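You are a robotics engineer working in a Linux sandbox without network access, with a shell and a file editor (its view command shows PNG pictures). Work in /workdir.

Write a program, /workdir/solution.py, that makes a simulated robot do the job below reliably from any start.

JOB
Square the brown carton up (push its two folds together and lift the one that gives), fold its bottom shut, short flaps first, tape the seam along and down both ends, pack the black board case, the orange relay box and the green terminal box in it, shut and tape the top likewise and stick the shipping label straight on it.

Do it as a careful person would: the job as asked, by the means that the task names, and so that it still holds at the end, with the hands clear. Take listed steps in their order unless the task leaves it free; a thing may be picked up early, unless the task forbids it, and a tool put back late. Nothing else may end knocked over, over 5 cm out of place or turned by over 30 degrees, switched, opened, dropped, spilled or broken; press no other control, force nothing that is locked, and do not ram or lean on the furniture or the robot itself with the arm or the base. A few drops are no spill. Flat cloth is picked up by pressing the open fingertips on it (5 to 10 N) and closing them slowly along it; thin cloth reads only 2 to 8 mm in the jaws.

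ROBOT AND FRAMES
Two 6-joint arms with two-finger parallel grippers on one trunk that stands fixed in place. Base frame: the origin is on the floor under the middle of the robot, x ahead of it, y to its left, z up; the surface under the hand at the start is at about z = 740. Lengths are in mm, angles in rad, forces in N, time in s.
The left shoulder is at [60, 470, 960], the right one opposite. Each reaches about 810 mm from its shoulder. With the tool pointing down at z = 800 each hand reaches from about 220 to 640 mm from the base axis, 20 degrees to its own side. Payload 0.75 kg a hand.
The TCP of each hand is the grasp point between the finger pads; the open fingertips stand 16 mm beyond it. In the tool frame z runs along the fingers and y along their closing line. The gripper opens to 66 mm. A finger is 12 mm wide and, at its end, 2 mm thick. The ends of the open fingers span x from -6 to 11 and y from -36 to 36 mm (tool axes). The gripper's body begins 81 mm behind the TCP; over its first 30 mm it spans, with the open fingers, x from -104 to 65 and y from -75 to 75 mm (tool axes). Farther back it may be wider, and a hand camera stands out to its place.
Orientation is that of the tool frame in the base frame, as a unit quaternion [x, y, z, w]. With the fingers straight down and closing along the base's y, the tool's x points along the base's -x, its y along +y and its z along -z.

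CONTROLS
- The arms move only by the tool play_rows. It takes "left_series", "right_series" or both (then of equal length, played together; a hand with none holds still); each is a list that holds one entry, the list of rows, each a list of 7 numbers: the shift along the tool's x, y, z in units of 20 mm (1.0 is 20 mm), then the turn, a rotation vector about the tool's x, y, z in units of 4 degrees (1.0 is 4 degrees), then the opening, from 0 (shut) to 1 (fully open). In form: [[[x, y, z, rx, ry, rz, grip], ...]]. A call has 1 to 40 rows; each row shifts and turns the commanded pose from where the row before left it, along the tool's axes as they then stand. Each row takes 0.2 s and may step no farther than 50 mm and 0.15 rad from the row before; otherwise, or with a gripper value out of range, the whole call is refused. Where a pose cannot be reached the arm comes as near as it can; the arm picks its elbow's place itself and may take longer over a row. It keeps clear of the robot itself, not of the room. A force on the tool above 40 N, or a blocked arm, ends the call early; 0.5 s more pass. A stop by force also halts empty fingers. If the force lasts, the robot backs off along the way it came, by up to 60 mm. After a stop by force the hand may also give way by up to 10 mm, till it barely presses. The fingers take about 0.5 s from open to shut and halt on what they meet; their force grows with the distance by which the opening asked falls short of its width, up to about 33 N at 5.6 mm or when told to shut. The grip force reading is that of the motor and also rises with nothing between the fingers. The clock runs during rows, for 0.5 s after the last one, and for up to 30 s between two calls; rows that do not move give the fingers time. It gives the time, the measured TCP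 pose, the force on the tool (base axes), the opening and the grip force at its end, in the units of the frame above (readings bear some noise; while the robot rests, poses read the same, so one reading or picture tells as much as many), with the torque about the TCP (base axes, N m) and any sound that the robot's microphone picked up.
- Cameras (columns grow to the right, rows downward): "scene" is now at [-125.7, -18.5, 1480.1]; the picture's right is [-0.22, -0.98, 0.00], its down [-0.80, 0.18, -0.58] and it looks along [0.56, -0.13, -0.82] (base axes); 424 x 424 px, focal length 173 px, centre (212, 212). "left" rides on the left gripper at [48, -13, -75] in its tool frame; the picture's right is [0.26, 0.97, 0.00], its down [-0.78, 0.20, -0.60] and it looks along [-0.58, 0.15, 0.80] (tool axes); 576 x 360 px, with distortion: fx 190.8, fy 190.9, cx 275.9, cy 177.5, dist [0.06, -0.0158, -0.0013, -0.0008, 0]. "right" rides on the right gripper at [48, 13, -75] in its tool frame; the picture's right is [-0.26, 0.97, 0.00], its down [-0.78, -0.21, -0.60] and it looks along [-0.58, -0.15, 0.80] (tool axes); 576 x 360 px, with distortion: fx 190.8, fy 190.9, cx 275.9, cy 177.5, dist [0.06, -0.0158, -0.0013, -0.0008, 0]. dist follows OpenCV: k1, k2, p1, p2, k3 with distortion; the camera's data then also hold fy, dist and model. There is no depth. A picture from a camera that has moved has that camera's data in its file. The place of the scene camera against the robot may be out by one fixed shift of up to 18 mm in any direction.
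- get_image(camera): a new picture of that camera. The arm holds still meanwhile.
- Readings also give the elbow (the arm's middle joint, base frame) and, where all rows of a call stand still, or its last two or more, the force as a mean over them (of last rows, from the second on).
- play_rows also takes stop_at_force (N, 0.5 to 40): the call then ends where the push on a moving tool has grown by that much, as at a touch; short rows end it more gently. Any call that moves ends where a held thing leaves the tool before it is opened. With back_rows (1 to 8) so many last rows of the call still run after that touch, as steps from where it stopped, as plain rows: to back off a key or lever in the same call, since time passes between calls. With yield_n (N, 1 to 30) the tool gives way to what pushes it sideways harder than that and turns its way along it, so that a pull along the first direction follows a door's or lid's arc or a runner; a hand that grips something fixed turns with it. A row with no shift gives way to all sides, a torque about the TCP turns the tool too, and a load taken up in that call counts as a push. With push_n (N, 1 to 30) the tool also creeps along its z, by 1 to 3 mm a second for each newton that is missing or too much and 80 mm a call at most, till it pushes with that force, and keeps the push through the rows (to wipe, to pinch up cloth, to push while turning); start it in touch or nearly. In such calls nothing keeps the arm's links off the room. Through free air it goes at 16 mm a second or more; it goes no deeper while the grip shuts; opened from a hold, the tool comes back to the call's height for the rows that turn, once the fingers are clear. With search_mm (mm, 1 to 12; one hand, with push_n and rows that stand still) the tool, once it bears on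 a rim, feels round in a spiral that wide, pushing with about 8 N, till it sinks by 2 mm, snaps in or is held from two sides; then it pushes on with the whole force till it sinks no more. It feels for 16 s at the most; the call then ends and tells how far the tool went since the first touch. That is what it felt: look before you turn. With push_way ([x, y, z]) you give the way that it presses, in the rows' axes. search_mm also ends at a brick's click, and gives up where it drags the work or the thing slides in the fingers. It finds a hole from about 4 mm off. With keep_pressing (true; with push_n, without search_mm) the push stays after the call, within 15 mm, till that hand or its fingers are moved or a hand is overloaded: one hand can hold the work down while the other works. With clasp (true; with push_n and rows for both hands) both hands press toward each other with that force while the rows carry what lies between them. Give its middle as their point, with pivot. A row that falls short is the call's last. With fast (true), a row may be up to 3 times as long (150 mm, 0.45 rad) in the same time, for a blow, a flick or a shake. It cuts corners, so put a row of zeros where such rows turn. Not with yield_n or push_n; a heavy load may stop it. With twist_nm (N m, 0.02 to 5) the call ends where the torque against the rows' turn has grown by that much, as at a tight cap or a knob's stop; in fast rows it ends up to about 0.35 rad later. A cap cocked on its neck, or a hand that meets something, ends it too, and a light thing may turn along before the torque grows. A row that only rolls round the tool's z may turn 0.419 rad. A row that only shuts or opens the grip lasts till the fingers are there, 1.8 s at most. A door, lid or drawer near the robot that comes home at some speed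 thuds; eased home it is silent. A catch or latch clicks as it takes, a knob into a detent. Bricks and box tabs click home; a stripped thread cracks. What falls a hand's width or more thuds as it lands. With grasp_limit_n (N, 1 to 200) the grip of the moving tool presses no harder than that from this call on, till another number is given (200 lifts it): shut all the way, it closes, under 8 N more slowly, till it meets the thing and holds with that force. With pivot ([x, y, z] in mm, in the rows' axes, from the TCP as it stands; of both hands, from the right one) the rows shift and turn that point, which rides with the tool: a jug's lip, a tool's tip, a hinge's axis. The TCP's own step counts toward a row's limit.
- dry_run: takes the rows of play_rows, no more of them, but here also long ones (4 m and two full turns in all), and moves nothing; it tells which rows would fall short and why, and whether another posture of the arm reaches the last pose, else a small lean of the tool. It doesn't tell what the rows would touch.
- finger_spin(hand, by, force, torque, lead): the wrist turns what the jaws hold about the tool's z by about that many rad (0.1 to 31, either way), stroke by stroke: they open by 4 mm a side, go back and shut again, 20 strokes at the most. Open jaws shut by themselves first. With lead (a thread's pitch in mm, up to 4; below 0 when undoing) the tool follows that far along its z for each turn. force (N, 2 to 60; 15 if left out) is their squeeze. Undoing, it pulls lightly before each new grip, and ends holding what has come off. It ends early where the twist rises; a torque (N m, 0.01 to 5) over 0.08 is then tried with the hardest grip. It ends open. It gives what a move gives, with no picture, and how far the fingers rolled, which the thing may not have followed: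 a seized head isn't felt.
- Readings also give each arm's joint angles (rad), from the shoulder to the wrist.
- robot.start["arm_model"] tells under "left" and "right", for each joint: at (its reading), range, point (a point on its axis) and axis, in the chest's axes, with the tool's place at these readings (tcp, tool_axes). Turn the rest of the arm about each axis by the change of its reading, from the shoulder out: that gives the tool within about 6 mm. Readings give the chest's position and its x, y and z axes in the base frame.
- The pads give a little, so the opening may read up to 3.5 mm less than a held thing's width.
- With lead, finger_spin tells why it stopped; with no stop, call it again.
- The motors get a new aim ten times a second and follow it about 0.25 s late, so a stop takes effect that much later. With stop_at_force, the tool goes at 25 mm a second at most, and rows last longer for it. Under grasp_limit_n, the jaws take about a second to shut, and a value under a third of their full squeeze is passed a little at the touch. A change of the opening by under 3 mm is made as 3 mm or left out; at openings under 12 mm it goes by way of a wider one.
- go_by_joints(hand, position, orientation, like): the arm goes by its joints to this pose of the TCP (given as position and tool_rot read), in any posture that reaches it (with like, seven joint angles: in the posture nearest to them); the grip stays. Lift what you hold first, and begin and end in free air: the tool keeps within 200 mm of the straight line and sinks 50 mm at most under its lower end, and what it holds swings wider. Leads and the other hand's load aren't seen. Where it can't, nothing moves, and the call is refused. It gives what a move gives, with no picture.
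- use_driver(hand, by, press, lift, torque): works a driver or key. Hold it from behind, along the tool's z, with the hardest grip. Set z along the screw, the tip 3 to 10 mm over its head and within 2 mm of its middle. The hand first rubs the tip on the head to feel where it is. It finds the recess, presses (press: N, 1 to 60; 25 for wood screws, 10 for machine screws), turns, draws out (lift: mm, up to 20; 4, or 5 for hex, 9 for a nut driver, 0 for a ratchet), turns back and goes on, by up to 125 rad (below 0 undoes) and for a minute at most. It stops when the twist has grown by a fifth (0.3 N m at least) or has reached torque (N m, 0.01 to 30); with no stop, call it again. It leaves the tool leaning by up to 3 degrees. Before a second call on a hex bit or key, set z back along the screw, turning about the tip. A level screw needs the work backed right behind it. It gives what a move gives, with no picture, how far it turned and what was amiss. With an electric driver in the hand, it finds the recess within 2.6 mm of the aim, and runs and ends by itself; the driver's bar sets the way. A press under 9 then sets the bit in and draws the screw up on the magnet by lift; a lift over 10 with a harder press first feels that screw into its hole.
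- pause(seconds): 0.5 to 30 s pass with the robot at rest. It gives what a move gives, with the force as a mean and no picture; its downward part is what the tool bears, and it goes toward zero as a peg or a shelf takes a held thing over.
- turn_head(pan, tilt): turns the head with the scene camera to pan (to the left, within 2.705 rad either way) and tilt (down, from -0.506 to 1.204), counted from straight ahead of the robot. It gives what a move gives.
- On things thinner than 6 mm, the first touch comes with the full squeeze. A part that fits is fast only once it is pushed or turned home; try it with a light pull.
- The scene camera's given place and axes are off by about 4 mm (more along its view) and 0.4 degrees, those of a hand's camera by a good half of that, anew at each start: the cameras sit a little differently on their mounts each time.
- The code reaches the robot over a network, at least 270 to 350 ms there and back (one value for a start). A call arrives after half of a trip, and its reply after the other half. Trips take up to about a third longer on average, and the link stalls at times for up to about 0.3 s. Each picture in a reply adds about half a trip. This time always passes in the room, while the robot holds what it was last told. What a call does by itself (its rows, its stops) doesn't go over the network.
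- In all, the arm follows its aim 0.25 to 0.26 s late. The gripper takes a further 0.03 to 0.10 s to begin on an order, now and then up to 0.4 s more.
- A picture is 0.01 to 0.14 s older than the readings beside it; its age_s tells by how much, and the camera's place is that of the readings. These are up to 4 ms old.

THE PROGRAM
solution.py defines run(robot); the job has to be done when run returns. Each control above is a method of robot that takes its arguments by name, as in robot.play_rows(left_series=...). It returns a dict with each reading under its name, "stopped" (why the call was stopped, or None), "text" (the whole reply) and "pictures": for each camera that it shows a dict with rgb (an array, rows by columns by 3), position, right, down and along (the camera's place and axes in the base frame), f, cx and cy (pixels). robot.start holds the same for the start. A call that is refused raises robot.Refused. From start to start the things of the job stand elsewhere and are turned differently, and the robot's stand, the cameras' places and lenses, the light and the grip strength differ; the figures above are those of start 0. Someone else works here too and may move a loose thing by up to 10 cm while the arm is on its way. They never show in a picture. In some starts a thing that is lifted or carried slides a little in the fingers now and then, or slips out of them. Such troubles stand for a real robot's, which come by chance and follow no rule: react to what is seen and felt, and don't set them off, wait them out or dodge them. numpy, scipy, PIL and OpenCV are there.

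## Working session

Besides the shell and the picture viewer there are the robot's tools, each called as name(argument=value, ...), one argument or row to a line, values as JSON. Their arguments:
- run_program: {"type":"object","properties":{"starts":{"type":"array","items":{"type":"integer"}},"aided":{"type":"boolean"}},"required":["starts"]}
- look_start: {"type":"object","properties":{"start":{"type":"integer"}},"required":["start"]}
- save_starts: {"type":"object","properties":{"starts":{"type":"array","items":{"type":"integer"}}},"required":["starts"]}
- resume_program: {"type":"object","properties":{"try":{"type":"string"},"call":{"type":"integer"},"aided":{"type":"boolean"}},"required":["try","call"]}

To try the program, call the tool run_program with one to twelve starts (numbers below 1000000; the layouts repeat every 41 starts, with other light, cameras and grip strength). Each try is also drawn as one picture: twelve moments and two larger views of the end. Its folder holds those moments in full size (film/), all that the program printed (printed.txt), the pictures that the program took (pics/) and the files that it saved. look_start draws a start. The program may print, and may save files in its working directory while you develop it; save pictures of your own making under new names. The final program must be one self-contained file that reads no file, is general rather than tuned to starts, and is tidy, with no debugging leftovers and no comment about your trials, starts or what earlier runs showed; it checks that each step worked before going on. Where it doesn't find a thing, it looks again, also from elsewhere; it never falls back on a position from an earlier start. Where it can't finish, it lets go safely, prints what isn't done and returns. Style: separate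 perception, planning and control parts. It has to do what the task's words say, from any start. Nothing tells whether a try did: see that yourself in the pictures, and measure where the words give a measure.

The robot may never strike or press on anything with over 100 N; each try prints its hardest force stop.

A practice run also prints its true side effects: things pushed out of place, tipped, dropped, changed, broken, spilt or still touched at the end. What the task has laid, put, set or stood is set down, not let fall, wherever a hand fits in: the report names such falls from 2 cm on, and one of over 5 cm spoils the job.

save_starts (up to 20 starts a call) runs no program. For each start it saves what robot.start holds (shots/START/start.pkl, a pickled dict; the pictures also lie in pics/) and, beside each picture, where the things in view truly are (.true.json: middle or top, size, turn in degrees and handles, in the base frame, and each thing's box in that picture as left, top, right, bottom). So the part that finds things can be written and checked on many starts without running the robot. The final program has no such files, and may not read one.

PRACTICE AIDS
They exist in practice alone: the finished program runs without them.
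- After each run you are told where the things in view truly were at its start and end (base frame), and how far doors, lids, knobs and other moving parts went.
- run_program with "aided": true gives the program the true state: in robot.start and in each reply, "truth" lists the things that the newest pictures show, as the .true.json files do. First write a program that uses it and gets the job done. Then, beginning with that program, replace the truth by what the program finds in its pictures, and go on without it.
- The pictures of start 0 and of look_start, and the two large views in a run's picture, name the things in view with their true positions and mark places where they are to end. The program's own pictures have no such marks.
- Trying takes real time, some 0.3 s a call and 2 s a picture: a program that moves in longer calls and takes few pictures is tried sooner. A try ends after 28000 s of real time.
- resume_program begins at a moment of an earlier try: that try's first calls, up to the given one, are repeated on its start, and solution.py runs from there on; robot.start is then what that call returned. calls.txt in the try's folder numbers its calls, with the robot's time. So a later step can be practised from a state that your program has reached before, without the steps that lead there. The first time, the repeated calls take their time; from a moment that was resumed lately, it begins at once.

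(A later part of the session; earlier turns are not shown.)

```bash
cd /workdir && ls && cat src/ORDER && wc -l src/*.py && cat mk lg && cat src/geo.py src/head.py src/carton.py
```

```text
__pycache__
cal
exp
lg
mk
pics
runs
shots
solution.py
src
start0
v
geo head carton control vision see plan
   45 src/base0.py
   30 src/carton.py
  161 src/control.py
   91 src/dev.py
  150 src/geo.py
    2 src/head.py
  153 src/plan.py
   29 src/replay.py
   43 src/see.py
  140 src/vision.py
  844 total
#!/bin/bash
# mk exp.py [run call]
cd /workdir; (for f in $(cat src/ORDER) replay dev; do cat src/$f.py; echo; echo; done; cat "$1"; echo; echo "_run=run"; if [ -n "$2" ]; then echo "def run(robot): _run(Replay(robot,'$2',$3))"; else echo "def run(robot): _run(Replay(robot))"; fi) > solution.py; python3 -m py_compile solution.py; date +%T
#!/bin/bash
# lg [from-call] [run]
cd /workdir; date +%T; if [ -n "$2" ]; then d=$(ls -d runs/$2* | tail -1); else d=$(ls -d runs/* | sort -t/ -k2 -n | tail -1); fi; echo $d
awk -v n=${1:-0} '/^#[0-9]+/{split($1,a,"#"); if(a[2]+0>=n) on=1} on||n==0' $d/log.txt
import numpy as np
import cv2
from scipy.spatial.transform import Rotation

# ---------------------------------------------------------------- geometry
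X, Y, Z = np.eye(3)
HANDS = ("left", "right")


def vec(*v):
    return np.array(v, float)


def unit(v):
    v = np.asarray(v, float)
    return v / np.linalg.norm(v)


def rot(axis, degrees):
    return Rotation.from_rotvec(unit(axis) * np.radians(degrees)).as_matrix()


def rotvec(R):
    return Rotation.from_matrix(R).as_rotvec()


def from_rotvec(v):
    return Rotation.from_rotvec(v).as_matrix()


def axes(z, x=None, y=None):
    """Right-handed axes with the given z, and x (or y) as near as can be to the one given."""
    z = unit(z)
    if x is not None:
        x = unit(x - z * (x @ z))
        y = np.cross(z, x)
    else:
        y = unit(y - z * (y @ z))
        x = np.cross(y, z)
    return np.column_stack([x, y, z])


class Pose:
    """A place and an orientation; a @ b chains two, a @ points carries points."""

    def __init__(self, p=(0, 0, 0), R=np.eye(3)):
        self.p, self.R = np.array(p, float), np.array(R, float)

    def __matmul__(self, other):
        if isinstance(other, Pose):
            return Pose(self.p + self.R @ other.p, self.R @ other.R)
        return np.asarray(other, float) @ self.R.T + self.p

    def inv(self):
        return Pose(-self.R.T @ self.p, self.R.T)

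    def shifted(self, d):
        return Pose(self.p + d, self.R)

    def backed(self, mm):
        return Pose(self.p - mm * self.R[:, 2], self.R)

    def turned(self, R, about):
        return Pose(about + R @ (self.p - about), R @ self.R)

    def toward(self, other, t):
        return Pose(self.p + t * (other.p - self.p), self.R @ from_rotvec(t * rotvec(self.R.T @ other.R)))

    def gap(self, other):
        """Distance (mm) and angle (degrees) to another pose."""
        return np.linalg.norm(other.p - self.p), np.degrees(np.linalg.norm(rotvec(self.R.T @ other.R)))


def wrap(degrees, period=360):
    return (degrees + period / 2) % period - period / 2


# ---------------------------------------------------------------- arm kinematics
SHOULDER = {"left": vec(60, 470, 960), "right": vec(60, -470, 960)}
SENSE = {"left": -1, "right": 1}
ELBOW_OFFSET, UPPER_ARM, FOREARM, HAND_LENGTH = 59.55, 300.0, 300.0, 199.7
JOINT_LOW = vec(-3.054, -1.815, 0.035, -3.054, -1.833, -3.054)
JOINT_HIGH = vec(3.054, 1.222, 3.107, 3.054, 2.199, 3.054)


def _rz(a):
    c, s = np.cos(a), np.sin(a)
    return np.array([[c, -s, 0], [s, c, 0], [0, 0, 1]])


def _ry(a):
    c, s = np.cos(a), np.sin(a)
    return np.array([[c, 0, s], [0, 1, 0], [-s, 0, c]])


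def arm_chain(hand, q):
    """Elbow, wrist and tool pose at the six joint angles q."""
    s = SENSE[hand]
    R = _rz(s * q[0]) @ _ry(q[1])
    elbow = SHOULDER[hand] + R @ vec(ELBOW_OFFSET, 0, UPPER_ARM)
    R = R @ _ry(q[2])
    wrist = elbow + FOREARM * R[:, 2]
    R = R @ _rz(s * q[3]) @ _ry(q[4]) @ _rz(s * q[5])
    return elbow, wrist, Pose(wrist + HAND_LENGTH * R[:, 2], R)


def tool_pose(hand, q):
    return arm_chain(hand, q)[2]


def weight_torques(hand, q):
    """The torques (N m) that the arm's own weight puts on its joints."""
    s, shoulder = SENSE[hand], SHOULDER[hand]
    elbow, wrist, tool = arm_chain(hand, q)
    across, along = _rz(s * q[0])[:, 1], unit(wrist - elbow)
    pitch = from_rotvec(along * s * q[3]) @ across
    joints = [(s * Z, shoulder), (across, shoulder), (across, elbow), (s * along, wrist), (pitch, wrist)]
    masses = [(1, 0.79, shoulder + 0.67 * (elbow - shoulder)), (2, 0.73, elbow + 186 * along),
              (5, 0.86, tool @ vec(-13, 0, -89))]
    return np.array([sum(9.81e-3 * kg * np.cross(Z, at - point) @ axis for last, kg, at in masses if last >= j)
                     for j, (axis, point) in enumerate(joints)] + [0.0])


def solve_arm(hand, pose, near=None):
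    """Elbow-up joint angles for a tool pose, the wrist as near as can be to `near`; None if too far."""
    s = SENSE[hand]
    w = pose.p - HAND_LENGTH * pose.R[:, 2] - SHOULDER[hand]
    upper, bend = np.hypot(ELBOW_OFFSET, UPPER_ARM), np.arctan2(ELBOW_OFFSET, UPPER_ARM)
    c = (w @ w - upper ** 2 - FOREARM ** 2) / (2 * upper * FOREARM)
    if abs(c) > 1:
        return None
    knee = np.arccos(c)
    swing = np.arctan2(w[1], w[0])
    lift = np.arctan2(np.hypot(w[0], w[1]), w[2]) - np.arctan2(FOREARM * np.sin(knee), upper + FOREARM * c)
    M = (_rz(swing) @ _ry(lift + knee)).T @ pose.R
    a, b, g = np.arctan2(M[1, 2], M[0, 2]), np.arccos(np.clip(M[2, 2], -1, 1)), np.arctan2(M[2, 1], -M[2, 0])
    near = vec(0, 0, 0, 0, 1, 0) if near is None else near
    options = []
    for wrist in ((a, b, g), (a + np.pi, -b, g + np.pi)):
        q = vec(s * swing, lift - bend, knee + bend, s * wrist[0], wrist[1], s * wrist[2])
        q[[3, 5]] = near[[3, 5]] + wrap(q[[3, 5]] - near[[3, 5]], 2 * np.pi)
        options.append(q)
    return min(options, key=lambda q: np.abs(q - near)[3:].sum())


def joint_room(q):
    """How far (rad) the nearest joint is from its end, or the elbow from being stretched."""
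    if q is None:
        return -1.0
    return min((q - JOINT_LOW).min(), (JOINT_HIGH - q).min(), q[2] - 0.3)
import itertools
from scipy import ndimage
# ---------------------------------------------------------------- the carton
BENCH = 740.0                                  # height of the bench top
LENGTH, WIDTH, HEIGHT, BOARD, FLAP = 220.0, 150.0, 96.0, 3.2, 76.0
SUNK = 3.6                                     # a short flap's crease lies that much below a long flap's


def carton_blocks(pose, angle=90.0, top=(0, 0, 0, 0), bottom=(0, 0, 0, 0)):
    """The twelve panels. The pose has its origin inside the front wall, x to the right wall, y to the top, z inward.

    Flap angles are 0 when open and 90 when shut, for the front, right, back and left wall."""
    slant = WIDTH * vec(np.cos(np.radians(angle)), 0, np.sin(np.radians(angle)))
    walls = [(vec(0, 0, 0), 0, LENGTH), (LENGTH / 2 * X + slant / 2, angle, WIDTH),
             (slant, 180, LENGTH), (-LENGTH / 2 * X + slant / 2, 180 + angle, WIDTH)]
    blocks = []
    for i, (middle, turn, span) in enumerate(walls):
        wall = pose @ Pose(middle, rot(Y, -turn)) @ Pose(-BOARD / 2 * Z)
        crease = HEIGHT / 2 - SUNK * (i % 2)
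        blocks.append((wall, vec(span / 2, crease, BOARD / 2)))
        for end, folds in ((1, top), (-1, bottom)):
            flap = wall @ Pose(end * crease * Y, rot(X, end * folds[i])) @ Pose(end * FLAP / 2 * Y)
            blocks.append((flap, vec(span / 2 - 3, FLAP / 2, BOARD / 2)))
    return blocks


def lying(x, y, yaw):
    return Pose((x, y, BENCH + BOARD), rot(Z, yaw))


def flat_blocks(x, y, yaw):
    return carton_blocks(lying(x, y, yaw), 2.0)
```

```bash
cd /workdir && cat src/control.py src/dev.py src/replay.py
```

```text
# ---------------------------------------------------------------- control
OPEN = 66.0                                    # the gripper's widest opening
SAG = np.radians(vec(0, 0.17, 0.076, 0.47, 0.38, 0))        # rad a joint gives per N m of the arm's weight
DRAG = np.radians(vec(0.06, 0.8, 0.4, 0.16, 0.14, 0.16))    # rad a joint trails its aim, by friction


class Trouble(Exception):
    """A step did not work."""


class Arm:
    """One arm: where it truly is, and what must be commanded to bring it to a true pose."""

    def __init__(self, hand, reading):
        self.hand = hand
        self.zero = np.zeros(6)        # true joint angles less the read ones
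        self.mount = Pose()            # the hand camera's true pose in the frame given for it
        self.trim = np.zeros(6)        # learnt rest of the tracking error
        self.heading = np.zeros(6)     # the way each joint last went
        self.read(reading)
        self.opening = min(OPEN, self.gap)
        self.goal = self.q
        self.aim = tool_pose(hand, self.q_read - 0.6 * SAG * weight_torques(hand, self.q))

    def read(self, reading):
        self.q_read = np.delete(np.array(reading[self.hand + "_joint angles"], float), 2)
        self.pose_read = Pose(reading[self.hand + "_position"],
                              Rotation.from_quat(reading[self.hand + "_tool_rot"]).as_matrix())
        self.gap = reading[self.hand + "_finger_gap"]
        self.force = np.array(reading[self.hand + "_wrist_force"], float)

    def calibrate(self, zero, mount):
        self.goal = self.goal + zero - self.zero
        self.zero, self.mount = zero, mount

    @property
    def q(self):
        return self.q_read + self.zero

    @property
    def pose(self):
        return tool_pose(self.hand, self.q)

    @property
    def target(self):
        return tool_pose(self.hand, self.goal)

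    def command(self, q):
        """Take q as the next goal and give the pose to command for it."""
        self.heading = np.clip(self.heading + (q - self.goal) / np.radians(0.15), -1, 1)
        self.goal = q
        lead = DRAG * self.heading - SAG * weight_torques(self.hand, q) - self.trim
        return tool_pose(self.hand, q - self.zero + lead)

    def learn(self):
        """Take the present miss into the trim, so that the next command makes it good."""
        miss = self.q - self.goal
        large = np.abs(miss) > np.radians(0.07)
        self.trim = np.clip(self.trim + miss * large, -0.06, 0.06)
        self.heading = np.where(large, -np.sign(miss), self.heading)

    def resume(self):
        """After a stop the robot aims where it stands."""
        self.aim, self.goal = self.pose_read, self.q
        self.heading = np.zeros(6)


class Rig:
    """The robot: both arms and the cameras."""

    def __init__(self, robot):
        self.robot = robot
        self.arms = {hand: Arm(hand, robot.start) for hand in HANDS}
        self.left, self.right = self.arms["left"], self.arms["right"]

    def call(self, name, **arguments):
        reply = getattr(self.robot, name)(**arguments)
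        if "left_position" in reply:
            for arm in self.arms.values():
                arm.read(reply)
        return reply

    def play(self, paths, rest=0, **options):
        """Run equally long lists of (joint angles, opening), a row each. Gives False if stopped on the way."""
        aims = {hand: [(self.arms[hand].command(q), opening) for q, opening in path] for hand, path in paths.items()}
        rows = {hand: [] for hand in paths}
        for step in zip(*aims.values()):
            gaps = [self.arms[hand].aim.gap(pose) for hand, (pose, _) in zip(aims, step)]
            parts = int(max(max(mm / 48, degrees / 8.2) for mm, degrees in gaps)) + 1
            for hand, (pose, opening) in zip(aims, step):
                arm = self.arms[hand]
                for part in range(parts):
                    via = arm.aim.toward(pose, 1 / (parts - part))
                    shift = arm.aim.inv() @ via
                    rows[hand].append(np.r_[shift.p / 20, rotvec(shift.R) / np.radians(4), opening / OPEN].tolist())
                    arm.aim, arm.opening = via, opening
        for hand in rows:
            rows[hand] += [[0.0] * 6 + [self.arms[hand].opening / OPEN]] * rest
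        for first in range(0, len(rows[hand]), 40):
            reply = self.call("play_rows", **{hand + "_series": [rows[hand][first:first + 40]] for hand in rows},
                              **options)
            if reply["stopped"] or "short by" in reply["text"]:
                for hand in rows:
                    self.arms[hand].resume()
                return False
        return True

    def move(self, left=None, right=None, pace=20, turn=5, rest=0, **options):
        """Go in straight lines through waypoints (a pose, an opening or both), at most pace mm a row."""
        ways = {hand: way if isinstance(way, list) else [way]
                for hand, way in zip(HANDS, (left, right)) if way is not None}
        now = {hand: (self.arms[hand].target, self.arms[hand].opening, self.arms[hand].goal) for hand in ways}
        paths = {hand: [] for hand in ways}
        for i in range(max(map(len, ways.values()))):
            ends = {}
            for hand, way in ways.items():
                end = way[min(i, len(way) - 1)]
                if not isinstance(end, tuple):
                    end = (end, now[hand][1]) if isinstance(end, Pose) else (now[hand][0], end)
                ends[hand] = end
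            gaps = [now[hand][0].gap(ends[hand][0]) for hand in ways]
            count = int(max(max(mm / pace, degrees / turn) for mm, degrees in gaps) - 1e-6) + 1
            for hand, (pose, opening) in ends.items():
                start, _, q = now[hand]
                for k in range(1, count + 1):
                    q = solve_arm(hand, start.toward(pose, k / count), q)
                    if joint_room(q) < 0:
                        raise Trouble("the %s arm cannot reach %s" % (hand, pose.p.round()))
                    paths[hand].append((q, float(np.clip(opening, 0, OPEN))))
                now[hand] = (pose, opening, q)
        return self.play(paths, rest, **options)

    def swing(self, left=None, right=None, rest=0):
        """Go by the joints through lists of joint angles."""
        paths = {}
        for hand, way in zip(HANDS, (left, right)):
            if way is not None:
                arm, paths[hand] = self.arms[hand], []
                for a, b in zip([arm.goal] + way, way):
                    count = int(np.abs((b - a) * JOINT_PACE).max()) + 1
                    paths[hand] += [(a + (b - a) * k / count, arm.opening) for k in range(1, count + 1)]
        length = max(map(len, paths.values()))
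        return self.play({hand: path + path[-1:] * (length - len(path)) for hand, path in paths.items()}, rest)

    def settle(self, *hands, within=1.5):
        """Make good what the soft joints fall short of the goal; only in free air."""
        for _ in range(3):
            gaps = {hand: self.arms[hand].pose.gap(self.arms[hand].target) for hand in hands}
            off = [self.arms[hand] for hand, (mm, degrees) in gaps.items() if mm > within or degrees > within / 2]
            if not off:
                break
            for arm in off:
                arm.learn()
            self.play({arm.hand: [(arm.goal, arm.opening)] for arm in off})

    def look(self, camera):
        picture = self.call("get_image", camera=camera)["pictures"][camera]
        return View(picture, self.arms.get(camera))


JOINT_PACE = vec(16, 16, 14, 9, 9, 8)          # rows per rad
import json, pickle, os, time, glob
np.set_printoptions(precision=1,suppress=True,linewidth=200)
LOG=open('log.txt','w'); RECF=open('recs.pkl','wb')
def log(*a): print(*a,file=LOG,flush=True)
I_=lambda v:'('+' '.join('%.0f'%x for x in v)+')'
_Rig=Rig
class Rig(_Rig):
    quiet=False
    def __init__(s,robot):
        s.T={}; s.said={}; s.last=robot.start; s.seen=set(); s.note(robot.start); s.tag=''; _Rig.__init__(s,robot)
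    @property
    def n(s): return s.robot.n
    def note(s,r):
        for t in r.get('truth') or []: s.T[t['name']]=t
        s.seen={t['name'] for t in r.get('truth') or []}
    def state(s):
        o=''
        for n in sorted(s.seen):
            t=s.T[n]
            if 'now' in t and n!='brown carton back wall' and (abs(t['now'])>2 or n=='brown carton left wall'): o+=' '+''.join(w[0] for w in n.split()[2:-1]).upper()+('w=%.1f' if 'wall' in n else '=%.0f')%t['now']
        for n in ('brown carton','blue tape gun'):
            if n in s.seen:
                t=s.T[n]; d=' |%s %s y%d t%s'%(n.split()[-1],I_(t['centre']),t['yaw'],t.get('tilt'))
                if s.said.get(n)!=d: o+=d
                s.said[n]=d
        return o
    def call(s,name,**kw):
        r=_Rig.call(s,name,**kw); s.note(r)
        if name=='get_image':
            c=kw['camera']; rec=dict(n=s.n,cam=c,tag=s.tag,pic=r['pictures'][c],truth=r.get('truth'),last={k:v for k,v in s.last.items() if k not in ('pictures','truth','text')})
            if c!='scene': a=s.arms[c]; rec['cal']=(a.zero,a.mount.p,a.mount.R)
            rec['q']={h:a.q for h,a in s.arms.items()}
            pickle.dump(rec,RECF); RECF.flush(); s.tag=''
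            if not s.quiet: log('#%d pic'%s.n,c,rec['tag'])
            return r
        s.last=r
        extra=[l for l in r['text'].split('\n') if not l.startswith(('time_s','left_','right_','chest','head','left joints','right joints','stops so far','stopped in'))]
        o='#%d'%s.n
        for h,a in s.arms.items():
            if h+'_series' in kw or kw.get('hand')==h:
                m=a.pose; o+=' %s%s e%s%.0f F%s'%(h[0].upper(),I_(m.p),I_(m.p-a.target.p),m.gap(a.target)[1],I_(a.force))+(' g%.1f'%a.gap if 0.3<a.gap<65 else '')
        if not s.quiet or extra or r['stopped']: log(o,s.state(),*[e[:200] for e in extra],(r['stopped'] or '')[:70])
        return r
    def pic(s,*cams,tag=''):
        for c in cams: s.tag=tag; v=s.look(c)
        return v
    def travel(s,h,pose,blocks=(),skin=None,margin=25,rest=0):
        a=s.arms[h]; q=pose if isinstance(pose,np.ndarray) else posture(h,pose); o=s.arms['left' if h=='right' else 'right']
        if joint_room(q)<0: raise Trouble('unreachable %s %s %s'%(h,pose.p,q))
        return s.swing(**{h:find_route(h,a.goal,q,hand_points(a.opening) if skin is None else skin,[BENCH_BLOCK,PLATE_BLOCK,*arm_blocks(o.hand,o.goal),*blocks],margin)},rest=rest)
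def look_pose(h,eye,target,down): return Pose(eye,axes(np.asarray(target,float)-eye,y=down))@CAMERA[h].inv()
def tip(p,z,x=None,y=None,at=(2,0,16)):
    R=axes(z,x=x,y=y); return Pose(p-R@vec(*at),R)
def carton_true(b):
    """frame inside the front wall (x to right fold, y to top flaps, z inward) and opening angle"""
    T=b.T; c=vec(*T['brown carton']['centre']); A=[];Bv=[]
    for n,v in (('front bottom flap',-X),('front top flap',X),('back bottom flap',X),('back top flap',-X),('left wall',-Y),('back wall',-Y)):
        n='brown carton '+n
        if n in b.seen: A.append(v); Bv.append(T[n]['axis'])
    R=Rotation.align_vectors(Bv,A)[0].as_matrix()
    return Pose(c+1.6*R[:,2],R),T['brown carton left wall']['now']
def box_true(b):
    F,th=carton_true(b); return Pose(F@vec(75*np.cos(np.radians(th)),0,75*np.sin(np.radians(th))),F.R),th
def gun_true(b,guess):
    from scipy.optimize import least_squares
    t=b.T['blue tape gun']; c=vec(*t['centre']); h=vec(*t['handles'][0])-c
    def f(w):
        R=from_rotvec(w)@guess
        return np.r_[R@vec(-93.7,-16.4,0)-h,(np.degrees(np.arccos(np.clip(R[2,2],-1,1)))-t['tilt'])*1.5,w*.3]
    return Pose(c,from_rotvec(least_squares(f,np.zeros(3)).x)@guess)
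PARK=vec(-.1,-.55,1.5,0,1.5,0)
HIGH=[block((200,-1500,600),(1100,600,820)),block((620,-500,700),(900,100,1010))]
def calibrate(b,cache=True):
    key='/workdir/cal/%s.pkl'%'_'.join('%.0f'%x for x in b.robot.start['left_position']+b.robot.start['right_position'])
    if cache and os.path.exists(key):
        p=pickle.load(open(key,'rb'))
        for h,o in (('left',3),('right',15)): b.arms[h].calibrate(p[o:o+6],small_pose(p[o+6:o+12]))
        return p
    b.quiet=True
    b.swing(left=[PARK],right=[PARK]); flat=find_flat_carton(b.look('scene')); views=[]
    for h in HANDS:
        for q in calibration_postures(h,b.arms[h].goal,lying(*flat),HIGH+[PLATE_BLOCK]):
            b.travel(h,q,HIGH,margin=45,rest=1); views.append(b.look(h))
        b.travel(h,PARK,HIGH,margin=45)
    t=time.time(); p,doubt,agree,parts=calibrate_arms(views,flat)
    log('flat',flat,p[:3],b.T.get('brown carton'),agree,time.time()-t)
    for h,o in (('left',3),('right',15)): log(h,np.degrees(p[o:o+6]).round(2).tolist(),p[o+6:o+12].round(2).tolist(),'sd',np.degrees(doubt[o:o+6]).round(2).tolist(),doubt[o+6:o+9]); b.arms[h].calibrate(*parts[h])
    try: pickle.dump(p,open(key,'wb'))
    except OSError as e: log(e)
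    b.quiet=False
    return p
import pickle, glob, os, json
class Replay:
    """dev only: records replies; replays the first calls of an earlier try"""
    def __init__(s,robot,run=None,call=0):
        s.robot=robot; s.n=0; s.call=call; s.old=[]; s.out=open('calls.pkl','wb') if robot is not None else open(os.devnull,'wb')
        s.Refused=robot.Refused if robot is not None else RuntimeError
        if run:
            f=open(glob.glob('/workdir/runs/%s*/calls.pkl'%run)[0],'rb')
            try:
                while len(s.old)<=call: s.old.append(pickle.load(f))
            except EOFError: pass
            s.start=s.old[0][2]
        else: s.start=robot.start
        pickle.dump(('start',{},s.start),s.out); s.out.flush(); s.warned=False
    def __getattr__(s,name):
        def f(**kw):
            if s.n<s.call:
                if s.n+1>=len(s.old): raise SystemExit('end of record')
                n0,k0,r=s.old[s.n+1]
                if n0!=name: raise SystemExit('replay: call %d is %s, was %s'%(s.n+1,name,n0))
                if not s.warned and name=='play_rows':
                    for k in kw:
                        if k.endswith('series') and (k not in k0 or np.shape(kw[k])!=np.shape(k0[k]) or np.abs(np.array(kw[k])-k0[k]).max()>.02): print('replay differs from call',s.n+1); s.warned=True; break
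                kw=k0
            elif s.robot is None: raise SystemExit('end of record')
            else: r=getattr(s.robot,name)(**kw)
            s.n+=1; pickle.dump((name,kw,r),s.out); s.out.flush()
            return r
        return f
```

```bash
cd /workdir && cat src/vision.py src/see.py src/plan.py
```

```text
# ---------------------------------------------------------------- perception: cameras and outlines
class View:
    """A picture and the camera that took it."""

    def __init__(self, picture, arm=None):
        self.rgb = cv2.GaussianBlur(np.asarray(picture["rgb"], np.float32), (0, 0), 0.7)
        self.focal = vec(picture["f"], picture.get("fy", picture["f"]))
        self.centre = vec(picture["cx"], picture["cy"])
        self.dist = np.array(picture.get("dist", np.zeros(5)), float)
        self.given = Pose(picture["position"], axes(picture["along"], x=np.array(picture["right"], float)))
        self.hand, self.pose = None, self.given
        if arm is not None:
            self.hand, self.q_read = arm.hand, arm.q_read
            self.on_tool = tool_pose(arm.hand, arm.q_read).inv() @ self.given
            self.pose = self.calibrated(arm.zero, arm.mount)
        self.value = self.rgb.mean(2)
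        self.warmth = self.rgb[..., 0] - self.rgb[..., 2]

    def calibrated(self, zero, mount):
        return tool_pose(self.hand, self.q_read + zero) @ self.on_tool @ mount

    def project(self, points, pose=None):
        pose = pose or self.pose
        c = (points - pose.p) @ pose.R
        depth = np.maximum(c[..., 2], 1e-3)
        x, y = c[..., 0] / depth, c[..., 1] / depth
        k1, k2, p1, p2, k3 = self.dist
        r2 = np.minimum(x * x + y * y, 4.2)
        gain = 1 + r2 * (k1 + r2 * (k2 + r2 * k3))
        bent = np.stack([x * gain + 2 * p1 * x * y + p2 * (r2 + 2 * x * x),
                         y * gain + p1 * (r2 + 2 * y * y) + 2 * p2 * x * y], -1)
        return np.clip(self.centre + self.focal * bent, -1e4, 1e4)

    def sample(self, image, uv):
        """The image at these pixels; nan outside the picture."""
        return ndimage.map_coordinates(image, [uv[..., 1], uv[..., 0]], order=1, cval=np.nan)

    def from_above(self, height, scale=2.0):
        """The picture as a map of the bench, right for what lies at that height; and each cell's place."""
        x, y = np.meshgrid(np.arange(150, 850, scale), np.arange(-850, 450, scale), indexing="ij")
        places = np.stack([x, y, np.full_like(x, height)], -1)
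        uv = self.project(places).astype(np.float32)
        return cv2.remap(self.rgb, uv[..., 0], uv[..., 1], cv2.INTER_LINEAR), places


def rays_hit(blocks, eye, points, limit=np.inf):
    """Whether the rays from the eye through the points meet a block (pose, half size); limit 1 is at the point."""
    hit = np.zeros(len(points), bool)
    for pose, half in blocks:
        origin, way = pose.inv() @ eye, (points - eye) @ pose.R
        way[np.abs(way) < 1e-9] = 1e-9
        a, b = (-half - origin) / way, (half - origin) / way
        enter, leave = np.minimum(a, b).max(1), np.maximum(a, b).min(1)
        hit |= (enter < leave) & (enter < limit) & (leave > 0)
    return hit


class Outline:
    """Points on the outline of a group of blocks as an eye sees it, each tied to its block."""

    def __init__(self, blocks, eye, spacing=6.0):
        found = []
        for index, (pose, half) in enumerate(blocks):
            origin = pose.inv() @ eye
            for a, side_b, side_c in itertools.product(range(3), (-1, 1), (-1, 1)):
                b, c = (a + 1) % 3, (a + 2) % 3
                sees_b, sees_c = side_b * origin[b] > half[b], side_c * origin[c] > half[c]
                if half[a] < spacing or sees_b == sees_c:
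                    continue
                count = int(2 * half[a] / spacing)
                local = np.zeros((count, 3))
                local[:, a] = half[a] * ((2 * np.arange(count) + 1) / count - 1)
                local[:, b], local[:, c] = side_b * half[b], side_c * half[c]
                out = np.cross(np.eye(3)[a], local - origin)
                out *= (np.sign(side_b * out[:, b] + side_c * out[:, c]) / np.linalg.norm(out, axis=1))[:, None]
                breadth = 2 * half[c if sees_b else b] * np.abs(out[:, c if sees_b else b])
                found.append(np.column_stack([np.full(count, index), local, pose @ local, out @ pose.R.T,
                                              np.tile(pose.R[:, a], (count, 1)), breadth, np.full(count, half[c if sees_b else b])]))
        found = np.vstack(found)
        points, out = found[:, 4:7], found[:, 7:10]
        distance = np.linalg.norm(points - eye, axis=1)[:, None]
        found = found[~rays_hit(blocks, eye, points + 0.3 * out) & ~rays_hit(blocks, eye, points + 0.02 * distance * out)]
        self.index, self.local, self.points = found[:, 0].astype(int), found[:, 1:4], found[:, 4:7]
        self.out, self.along = found[:, 7:10], found[:, 10:13]
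        self.rim = np.where(found[:, 14] < 4, found[:, 13], 0)      # how broad a board's cut edge shows beside it

    def moved(self, blocks):
        R, p = np.array([pose.R for pose, _ in blocks]), np.array([pose.p for pose, _ in blocks])
        return np.einsum("nij,nj->ni", R[self.index], self.local) + p[self.index]


def find_edges(view, pose, outline, reach):
    """Near each outline point, the place where brown card ends: pixels, normals, and which were found."""
    uv = view.project(outline.points, pose)
    tangent = view.project(outline.points + 0.5 * outline.along, pose) - uv
    normal = tangent[:, ::-1] * vec(-1, 1) / (np.linalg.norm(tangent, axis=1)[:, None] + 1e-9)
    normal *= np.sign(((view.project(outline.points + 0.5 * outline.out, pose) - uv) * normal).sum(1))[:, None]
    steps = np.arange(-reach - 3, reach + 3.01, 0.5)
    line = uv[:, None] + normal[:, None] * steps[None, :, None]
    warmth, value = view.sample(view.warmth, line), view.sample(view.value, line)
    fall = np.nan_to_num(warmth[:, :-4] - warmth[:, 4:], nan=-1)
    fall[:, :4] = fall[:, -4:] = -1
    n, i = np.arange(len(uv)), np.clip(fall.argmax(1), 1, fall.shape[1] - 4)
    before, peak, after = fall[n, i - 1], fall[n, i], fall[n, i + 1]
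    offset = steps[i + 2] + 0.25 * (before - after) / np.minimum(before - 2 * peak + after, -1e-6)
    inner, outer = np.maximum(i - 3, 0), i + 7
    found = ((peak > 12) & (before > 0) & (after > 0) & (warmth[n, inner] > 15) & (warmth[n, outer] < 8)
             & (value[n, outer] > 60) & ((outline.points - pose.p) @ pose.R[:, 2] > 20))
    return uv + normal * offset[:, None], normal, found


def fit_outline(views, model, guess, spread, cameras=None, reaches=(12, 8, 5, 3), start=None):
    """Fit model(parameters) -> blocks to the card's outline in the views.

    spread is how far each parameter may be off the guess. Gives the parameters, their uncertainty and, for each
    view, how many outline points agree."""
    cameras = cameras or (lambda _: [view.pose for view in views])
    x = np.zeros(len(guess)) if start is None else (start - guess) / spread
    for reach in reaches:
        blocks, matches = model(guess + x * spread), []
        for view, pose in zip(views, cameras(guess + x * spread)):
            outline = Outline(blocks, pose.p)
            uv, normal, found = find_edges(view, pose, outline, reach)
            blur = view.focal[0] * outline.rim / np.linalg.norm(outline.points - pose.p, axis=1)
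            matches.append((outline, uv, normal, found / (1 + 2 * blur)))

        def misses(x):
            blocks = model(guess + x * spread)
            return [((view.project(outline.moved(blocks), pose) - uv) * normal).sum(1) * weight
                    for view, pose, (outline, uv, normal, weight) in zip(views, cameras(guess + x * spread), matches)]

        scale = reach / 6
        for _ in range(4):
            miss = np.concatenate(misses(x))
            slopes = np.column_stack([np.concatenate(misses(x + 1e-3 * e)) - miss for e in np.eye(len(x))]) / 1e-3
            trust = 1 / (1 + (miss / scale) ** 2) / (1 + scale) ** 2
            information = slopes.T @ (trust[:, None] * slopes) + np.eye(len(x))
            x = x - np.linalg.solve(information, slopes.T @ (trust * miss) + x)
    agree = [int(((np.abs(miss) < weight) & (weight > 0)).sum()) for miss, (*_, weight) in zip(misses(x), matches)]
    return guess + x * spread, spread * np.sqrt(np.diag(np.linalg.inv(information))), agree
# ---------------------------------------------------------------- perception: the things on the bench
ZERO_SPREAD = np.radians(vec(2, 2, 2, 4, 3, 3))
MOUNT_SPREAD = vec(2.3, 2.3, 4, 0.25, 0.25, 0.25)


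def small_pose(x):
    return Pose(x[:3], from_rotvec(np.radians(x[3:])))


def card_score(rgb):
    """+1 for the colour of card, 0 for what is too dark to tell, -1 for other colours."""
    r, g, b = np.moveaxis(rgb + 1, -1, 0)
    card = (b / r > 0.36) & (b / r < 0.8) & (g / r > 0.68) & (g / r < 0.95)
    return np.where(rgb.max(-1) < 55, 0, np.where(card, 1, -1)).astype(np.float32)


def find_flat_carton(view):
    """x, y and turn of the flat carton, roughly; None if it isn't seen."""
    scale = 4.0
    rgb, places = view.from_above(BENCH + 10, scale)
    score, best = card_score(rgb), (0.0, None)
    centre = vec(score.shape[1], score.shape[0]) / 2
    for yaw in np.arange(-180, 0, 2.0):
        to_map = cv2.getRotationMatrix2D(tuple(centre), 90 + yaw, 1.0)
        turned = cv2.warpAffine(score, to_map, (score.shape[1], score.shape[1]), flags=cv2.WARP_INVERSE_MAP | cv2.INTER_LINEAR)
        mean = cv2.blur(turned, (int(370 / scale) | 1, int(246 / scale) | 1), borderType=cv2.BORDER_CONSTANT)
        _, top, _, spot = cv2.minMaxLoc(mean)
        if top > best[0]:
            column, row = to_map @ vec(*spot, 1)
            middle = places[0, 0] + scale * vec(row, column, 0)
            best = (top, np.r_[(middle - 75 * rot(Z, yaw) @ X)[:2], yaw])
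    return best[1] if best[0] > 0.6 else None


def calibrate_arms(views, flat, known=None):
    """Joint zeros and camera mounts of both arms, and the flat carton's place, from hand pictures of it."""
    guess = np.r_[flat, np.zeros(24)]
    spread = np.r_[15, 15, 3, ZERO_SPREAD, MOUNT_SPREAD, ZERO_SPREAD, MOUNT_SPREAD]
    part = lambda p, hand: (p[3:9], small_pose(p[9:15])) if hand == "left" else (p[15:21], small_pose(p[21:27]))
    cameras = lambda p: [view.calibrated(*part(p, view.hand)) for view in views]
    p, doubt, agree = fit_outline(views, lambda p: flat_blocks(*p[:3]), guess, spread, cameras,
                                  (36, 28, 20, 14, 10, 6, 4, 3), known)
    return p, doubt, agree, {hand: part(p, hand) for hand in HANDS}
# ---------------------------------------------------------------- planning: room for the arms
def block(low, high):
    low, high = np.array(low, float), np.array(high, float)
    return Pose((low + high) / 2), (high - low) / 2


def _grid(*ranges):
    return np.array(list(itertools.product(*(np.linspace(*r) for r in ranges))))


BENCH_BLOCK = block((200, -1500, 600), (1100, 600, BENCH))
PLATE_BLOCK = block((-200, -640, 770), (180, 640, 835))
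FINGER_POINTS = np.vstack([_grid((-back, fore, 2), (0, thick, 2), (z, z, 1)) for z, back, fore, thick in
                           ((16, 4, 8, 2), (-4, 11, 15, 8), (-24, 18, 22, 14), (-45, 25, 30, 20), (-68, 25, 28, 24))])
PALM_POINTS = np.vstack([_grid((-20, 20, 2), (-75, 75, 7), (-81, -105, 2)), _grid((45, 68, 2), (-28, 28, 3), (-72, -95, 2)),
                         _grid((-104, -40, 3), (-25, 25, 2), (-90, -150, 3)), _grid((-32, 32, 2), (-32, 32, 2), (-130, -220, 4))])
CAMERA = {hand: Pose((48, 13 * s, -75), axes(vec(-0.58, -0.15 * s, 0.8), x=vec(-0.26 * s, 0.97, 0)))
          for hand, s in SENSE.items()}


def hand_points(opening, fingers=True):
    """Points on the hand's skin, in the tool frame."""
    finger = FINGER_POINTS + opening / 2 * Y
    return np.vstack([PALM_POINTS, finger, finger * vec(1, -1, 1)]) if fingers else PALM_POINTS


def arm_points(hand, q, skin):
    """Points on the hand, given in the tool frame, and along the forearm; and the girth of each."""
    elbow, wrist, tool = arm_chain(hand, q)
    forearm = elbow + np.linspace(0, 1, 7)[:, None] * (wrist - elbow)
    return np.vstack([tool @ skin, forearm]), np.r_[np.zeros(len(skin)), np.full(7, 38.0)]


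def distances(points, blocks):
    """How far each point is from the nearest block; below zero inside one."""
    R, p, half = (np.array(part) for part in zip(*((pose.R, pose.p, half) for pose, half in blocks)))
    beyond = np.abs((points[None] - p[:, None]) @ R) - half[:, None]
    return (np.linalg.norm(np.maximum(beyond, 0), axis=2) + np.minimum(beyond.max(2), 0)).min(0)


def arm_blocks(hand, q):
    """Blocks that hold a whole arm."""
    elbow, wrist, tool = arm_chain(hand, q)
    blocks = [(tool @ pose, half) for pose, half in (block((-25, -58, -81), (30, 58, 16)), block((-20, -75, -105), (68, 75, -72)),
                                                     block((-104, -32, -225), (32, 32, -90)))]
    for a, b in ((SHOULDER[hand], elbow), (elbow, wrist)):
        blocks.append((Pose((a + b) / 2, axes(b - a, x=vec(0.6, 0.7, 0.1))), vec(38, 38, np.linalg.norm(b - a) / 2 + 20)))
    return blocks


def clearance(hand, q, skin, blocks):
    points, girth = arm_points(hand, q, skin)
    return (distances(points, blocks) - girth).min()


def find_route(hand, start, end, skin, blocks, margin=25.0):
    """Joint angles to go through from start to end, clear of the blocks; nearer only close to either end."""
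    near = [min(margin, clearance(hand, q, skin, blocks) - 3) for q in (start, end)]
    ends = [tool_pose(hand, q).p for q in (start, end)]

    def clear(a, b):
        count = int(np.abs((b - a) * JOINT_PACE).max() * 1.5) + 2
        for t in np.random.default_rng(0).permutation(np.linspace(0, 1, count)):
            q = a + t * (b - a)
            place = tool_pose(hand, q).p
            need = min(margin, *(least + 0.1 * np.linalg.norm(place - p) for least, p in zip(near, ends)))
            if clearance(hand, q, skin, blocks) < need:
                return False
        return True

    if clear(start, end):
        return [end]
    random = np.random.default_rng(1)

    def nearby(q):
        while True:
            pose = tool_pose(hand, q + random.normal(size=6) * random.uniform(0, 0.3)).backed(random.uniform(0, 100))
            via = solve_arm(hand, pose.shifted(random.uniform(0, 200) * Z), q)
            if usable(via):
                return via

    cost = lambda way: sum(np.linalg.norm((b - a) * JOINT_PACE) for a, b in zip([start] + way, way))
    ways = [[nearby(start + random.uniform() * (end - start)), end] for _ in range(80)]
    ways += [[nearby(start), nearby(end), end] for _ in range(300)]
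    for way in sorted(ways, key=cost):
        if all(clear(a, b) for a, b in zip([start] + way, way)):
            return way
    raise Trouble("no clear way for the %s arm" % hand)


def usable(q, room=0.1):
    return joint_room(q) > room and q[4] > room + 0.05


def posture(hand, pose):
    """The joint angles for a pose with the wrist bent the usual way, or None."""
    q = solve_arm(hand, pose)
    if q is not None and q[4] < 0:
        q[3:] = wrap(q[3] + np.pi, 2 * np.pi), -q[4], wrap(q[5] + np.pi, 2 * np.pi)
    return q


def finger_blocks(tool, opening=OPEN):
    return [(tool @ Pose((2, side * (opening / 2 + 12), -36)), vec(22, 12, 52)) for side in (-1, 1)]


def in_sight(hand, tool, points, opening=OPEN):
    """Which points a hand's camera sees past its own fingers."""
    camera = tool @ CAMERA[hand]
    c = camera.inv() @ points
    framed = (np.abs(c[:, 0]) < 1.2 * c[:, 2]) & (np.abs(c[:, 1]) < 0.8 * c[:, 2])
    return framed & ~rays_hit(finger_blocks(tool, opening), camera.p, points, 1)


def calibration_postures(hand, start, blank, obstacles, count=8):
    """Postures from which the flat carton tells most about the joints' zeros and the camera's mount."""
    rim = blank @ np.array([(s, v, 5) for s in np.linspace(-110, 260, 7) for v in (-124, 124)]
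                           + [(s, v, 5) for s in (-110, 260) for v in (-80, -27, 27, 80)])
    across = np.array([blank.R[:, 1]] * 14 + [blank.R[:, 0]] * 8)
    random, options = np.random.default_rng(2), []
    for _ in range(6000):
        eye = blank @ vec(75, 0, 0) + random.uniform((-220, -300, 170), (150, 420, 380))
        sight = blank @ vec(75, 0, 0) + random.normal(size=3) * vec(50, 50, 0) - eye
        tool = Pose(eye, axes(sight, x=random.normal(size=3))) @ CAMERA[hand].inv()
        q = posture(hand, tool)
        if not usable(q, 0.25) or abs(q[3]) > 2 or abs(q[5]) > 2.5:
            continue
        seen = in_sight(hand, tool, rim)
        if seen.sum() < 13 or clearance(hand, q, hand_points(OPEN), obstacles) < 50:
            continue

        def bearings(x):
            c = (tool_pose(hand, q + x[:6] * ZERO_SPREAD) @ CAMERA[hand] @ small_pose(x[6:] * MOUNT_SPREAD)).inv() @ (
                rim[seen] + np.array([0 * across[seen], across[seen]]))
            return 190 * c[..., :2] / c[..., 2:]

        at, beside = bearings(np.zeros(12))
        normal = (beside - at) / np.linalg.norm(beside - at, axis=1)[:, None]
        slopes = np.column_stack([((bearings(1e-3 * e)[0] - at) * normal).sum(1) for e in np.eye(12)]) / 1e-3
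        options.append((q, slopes.T @ slopes))
        if len(options) == 150:
            break
    if len(options) < count:
        raise Trouble("the %s hand cannot look at the carton" % hand)
    information, chosen = np.eye(12), []
    for _ in range(count):
        q, gain = options.pop(int(np.argmax([np.linalg.slogdet(information + gain)[1] for _, gain in options])))
        information = information + gain
        chosen.append(q)
    tour = [start]
    while chosen:
        tour.append(chosen.pop(int(np.argmin([np.abs((q - tour[-1]) * JOINT_PACE).max() for q in chosen]))))
    return tour[1:]
```

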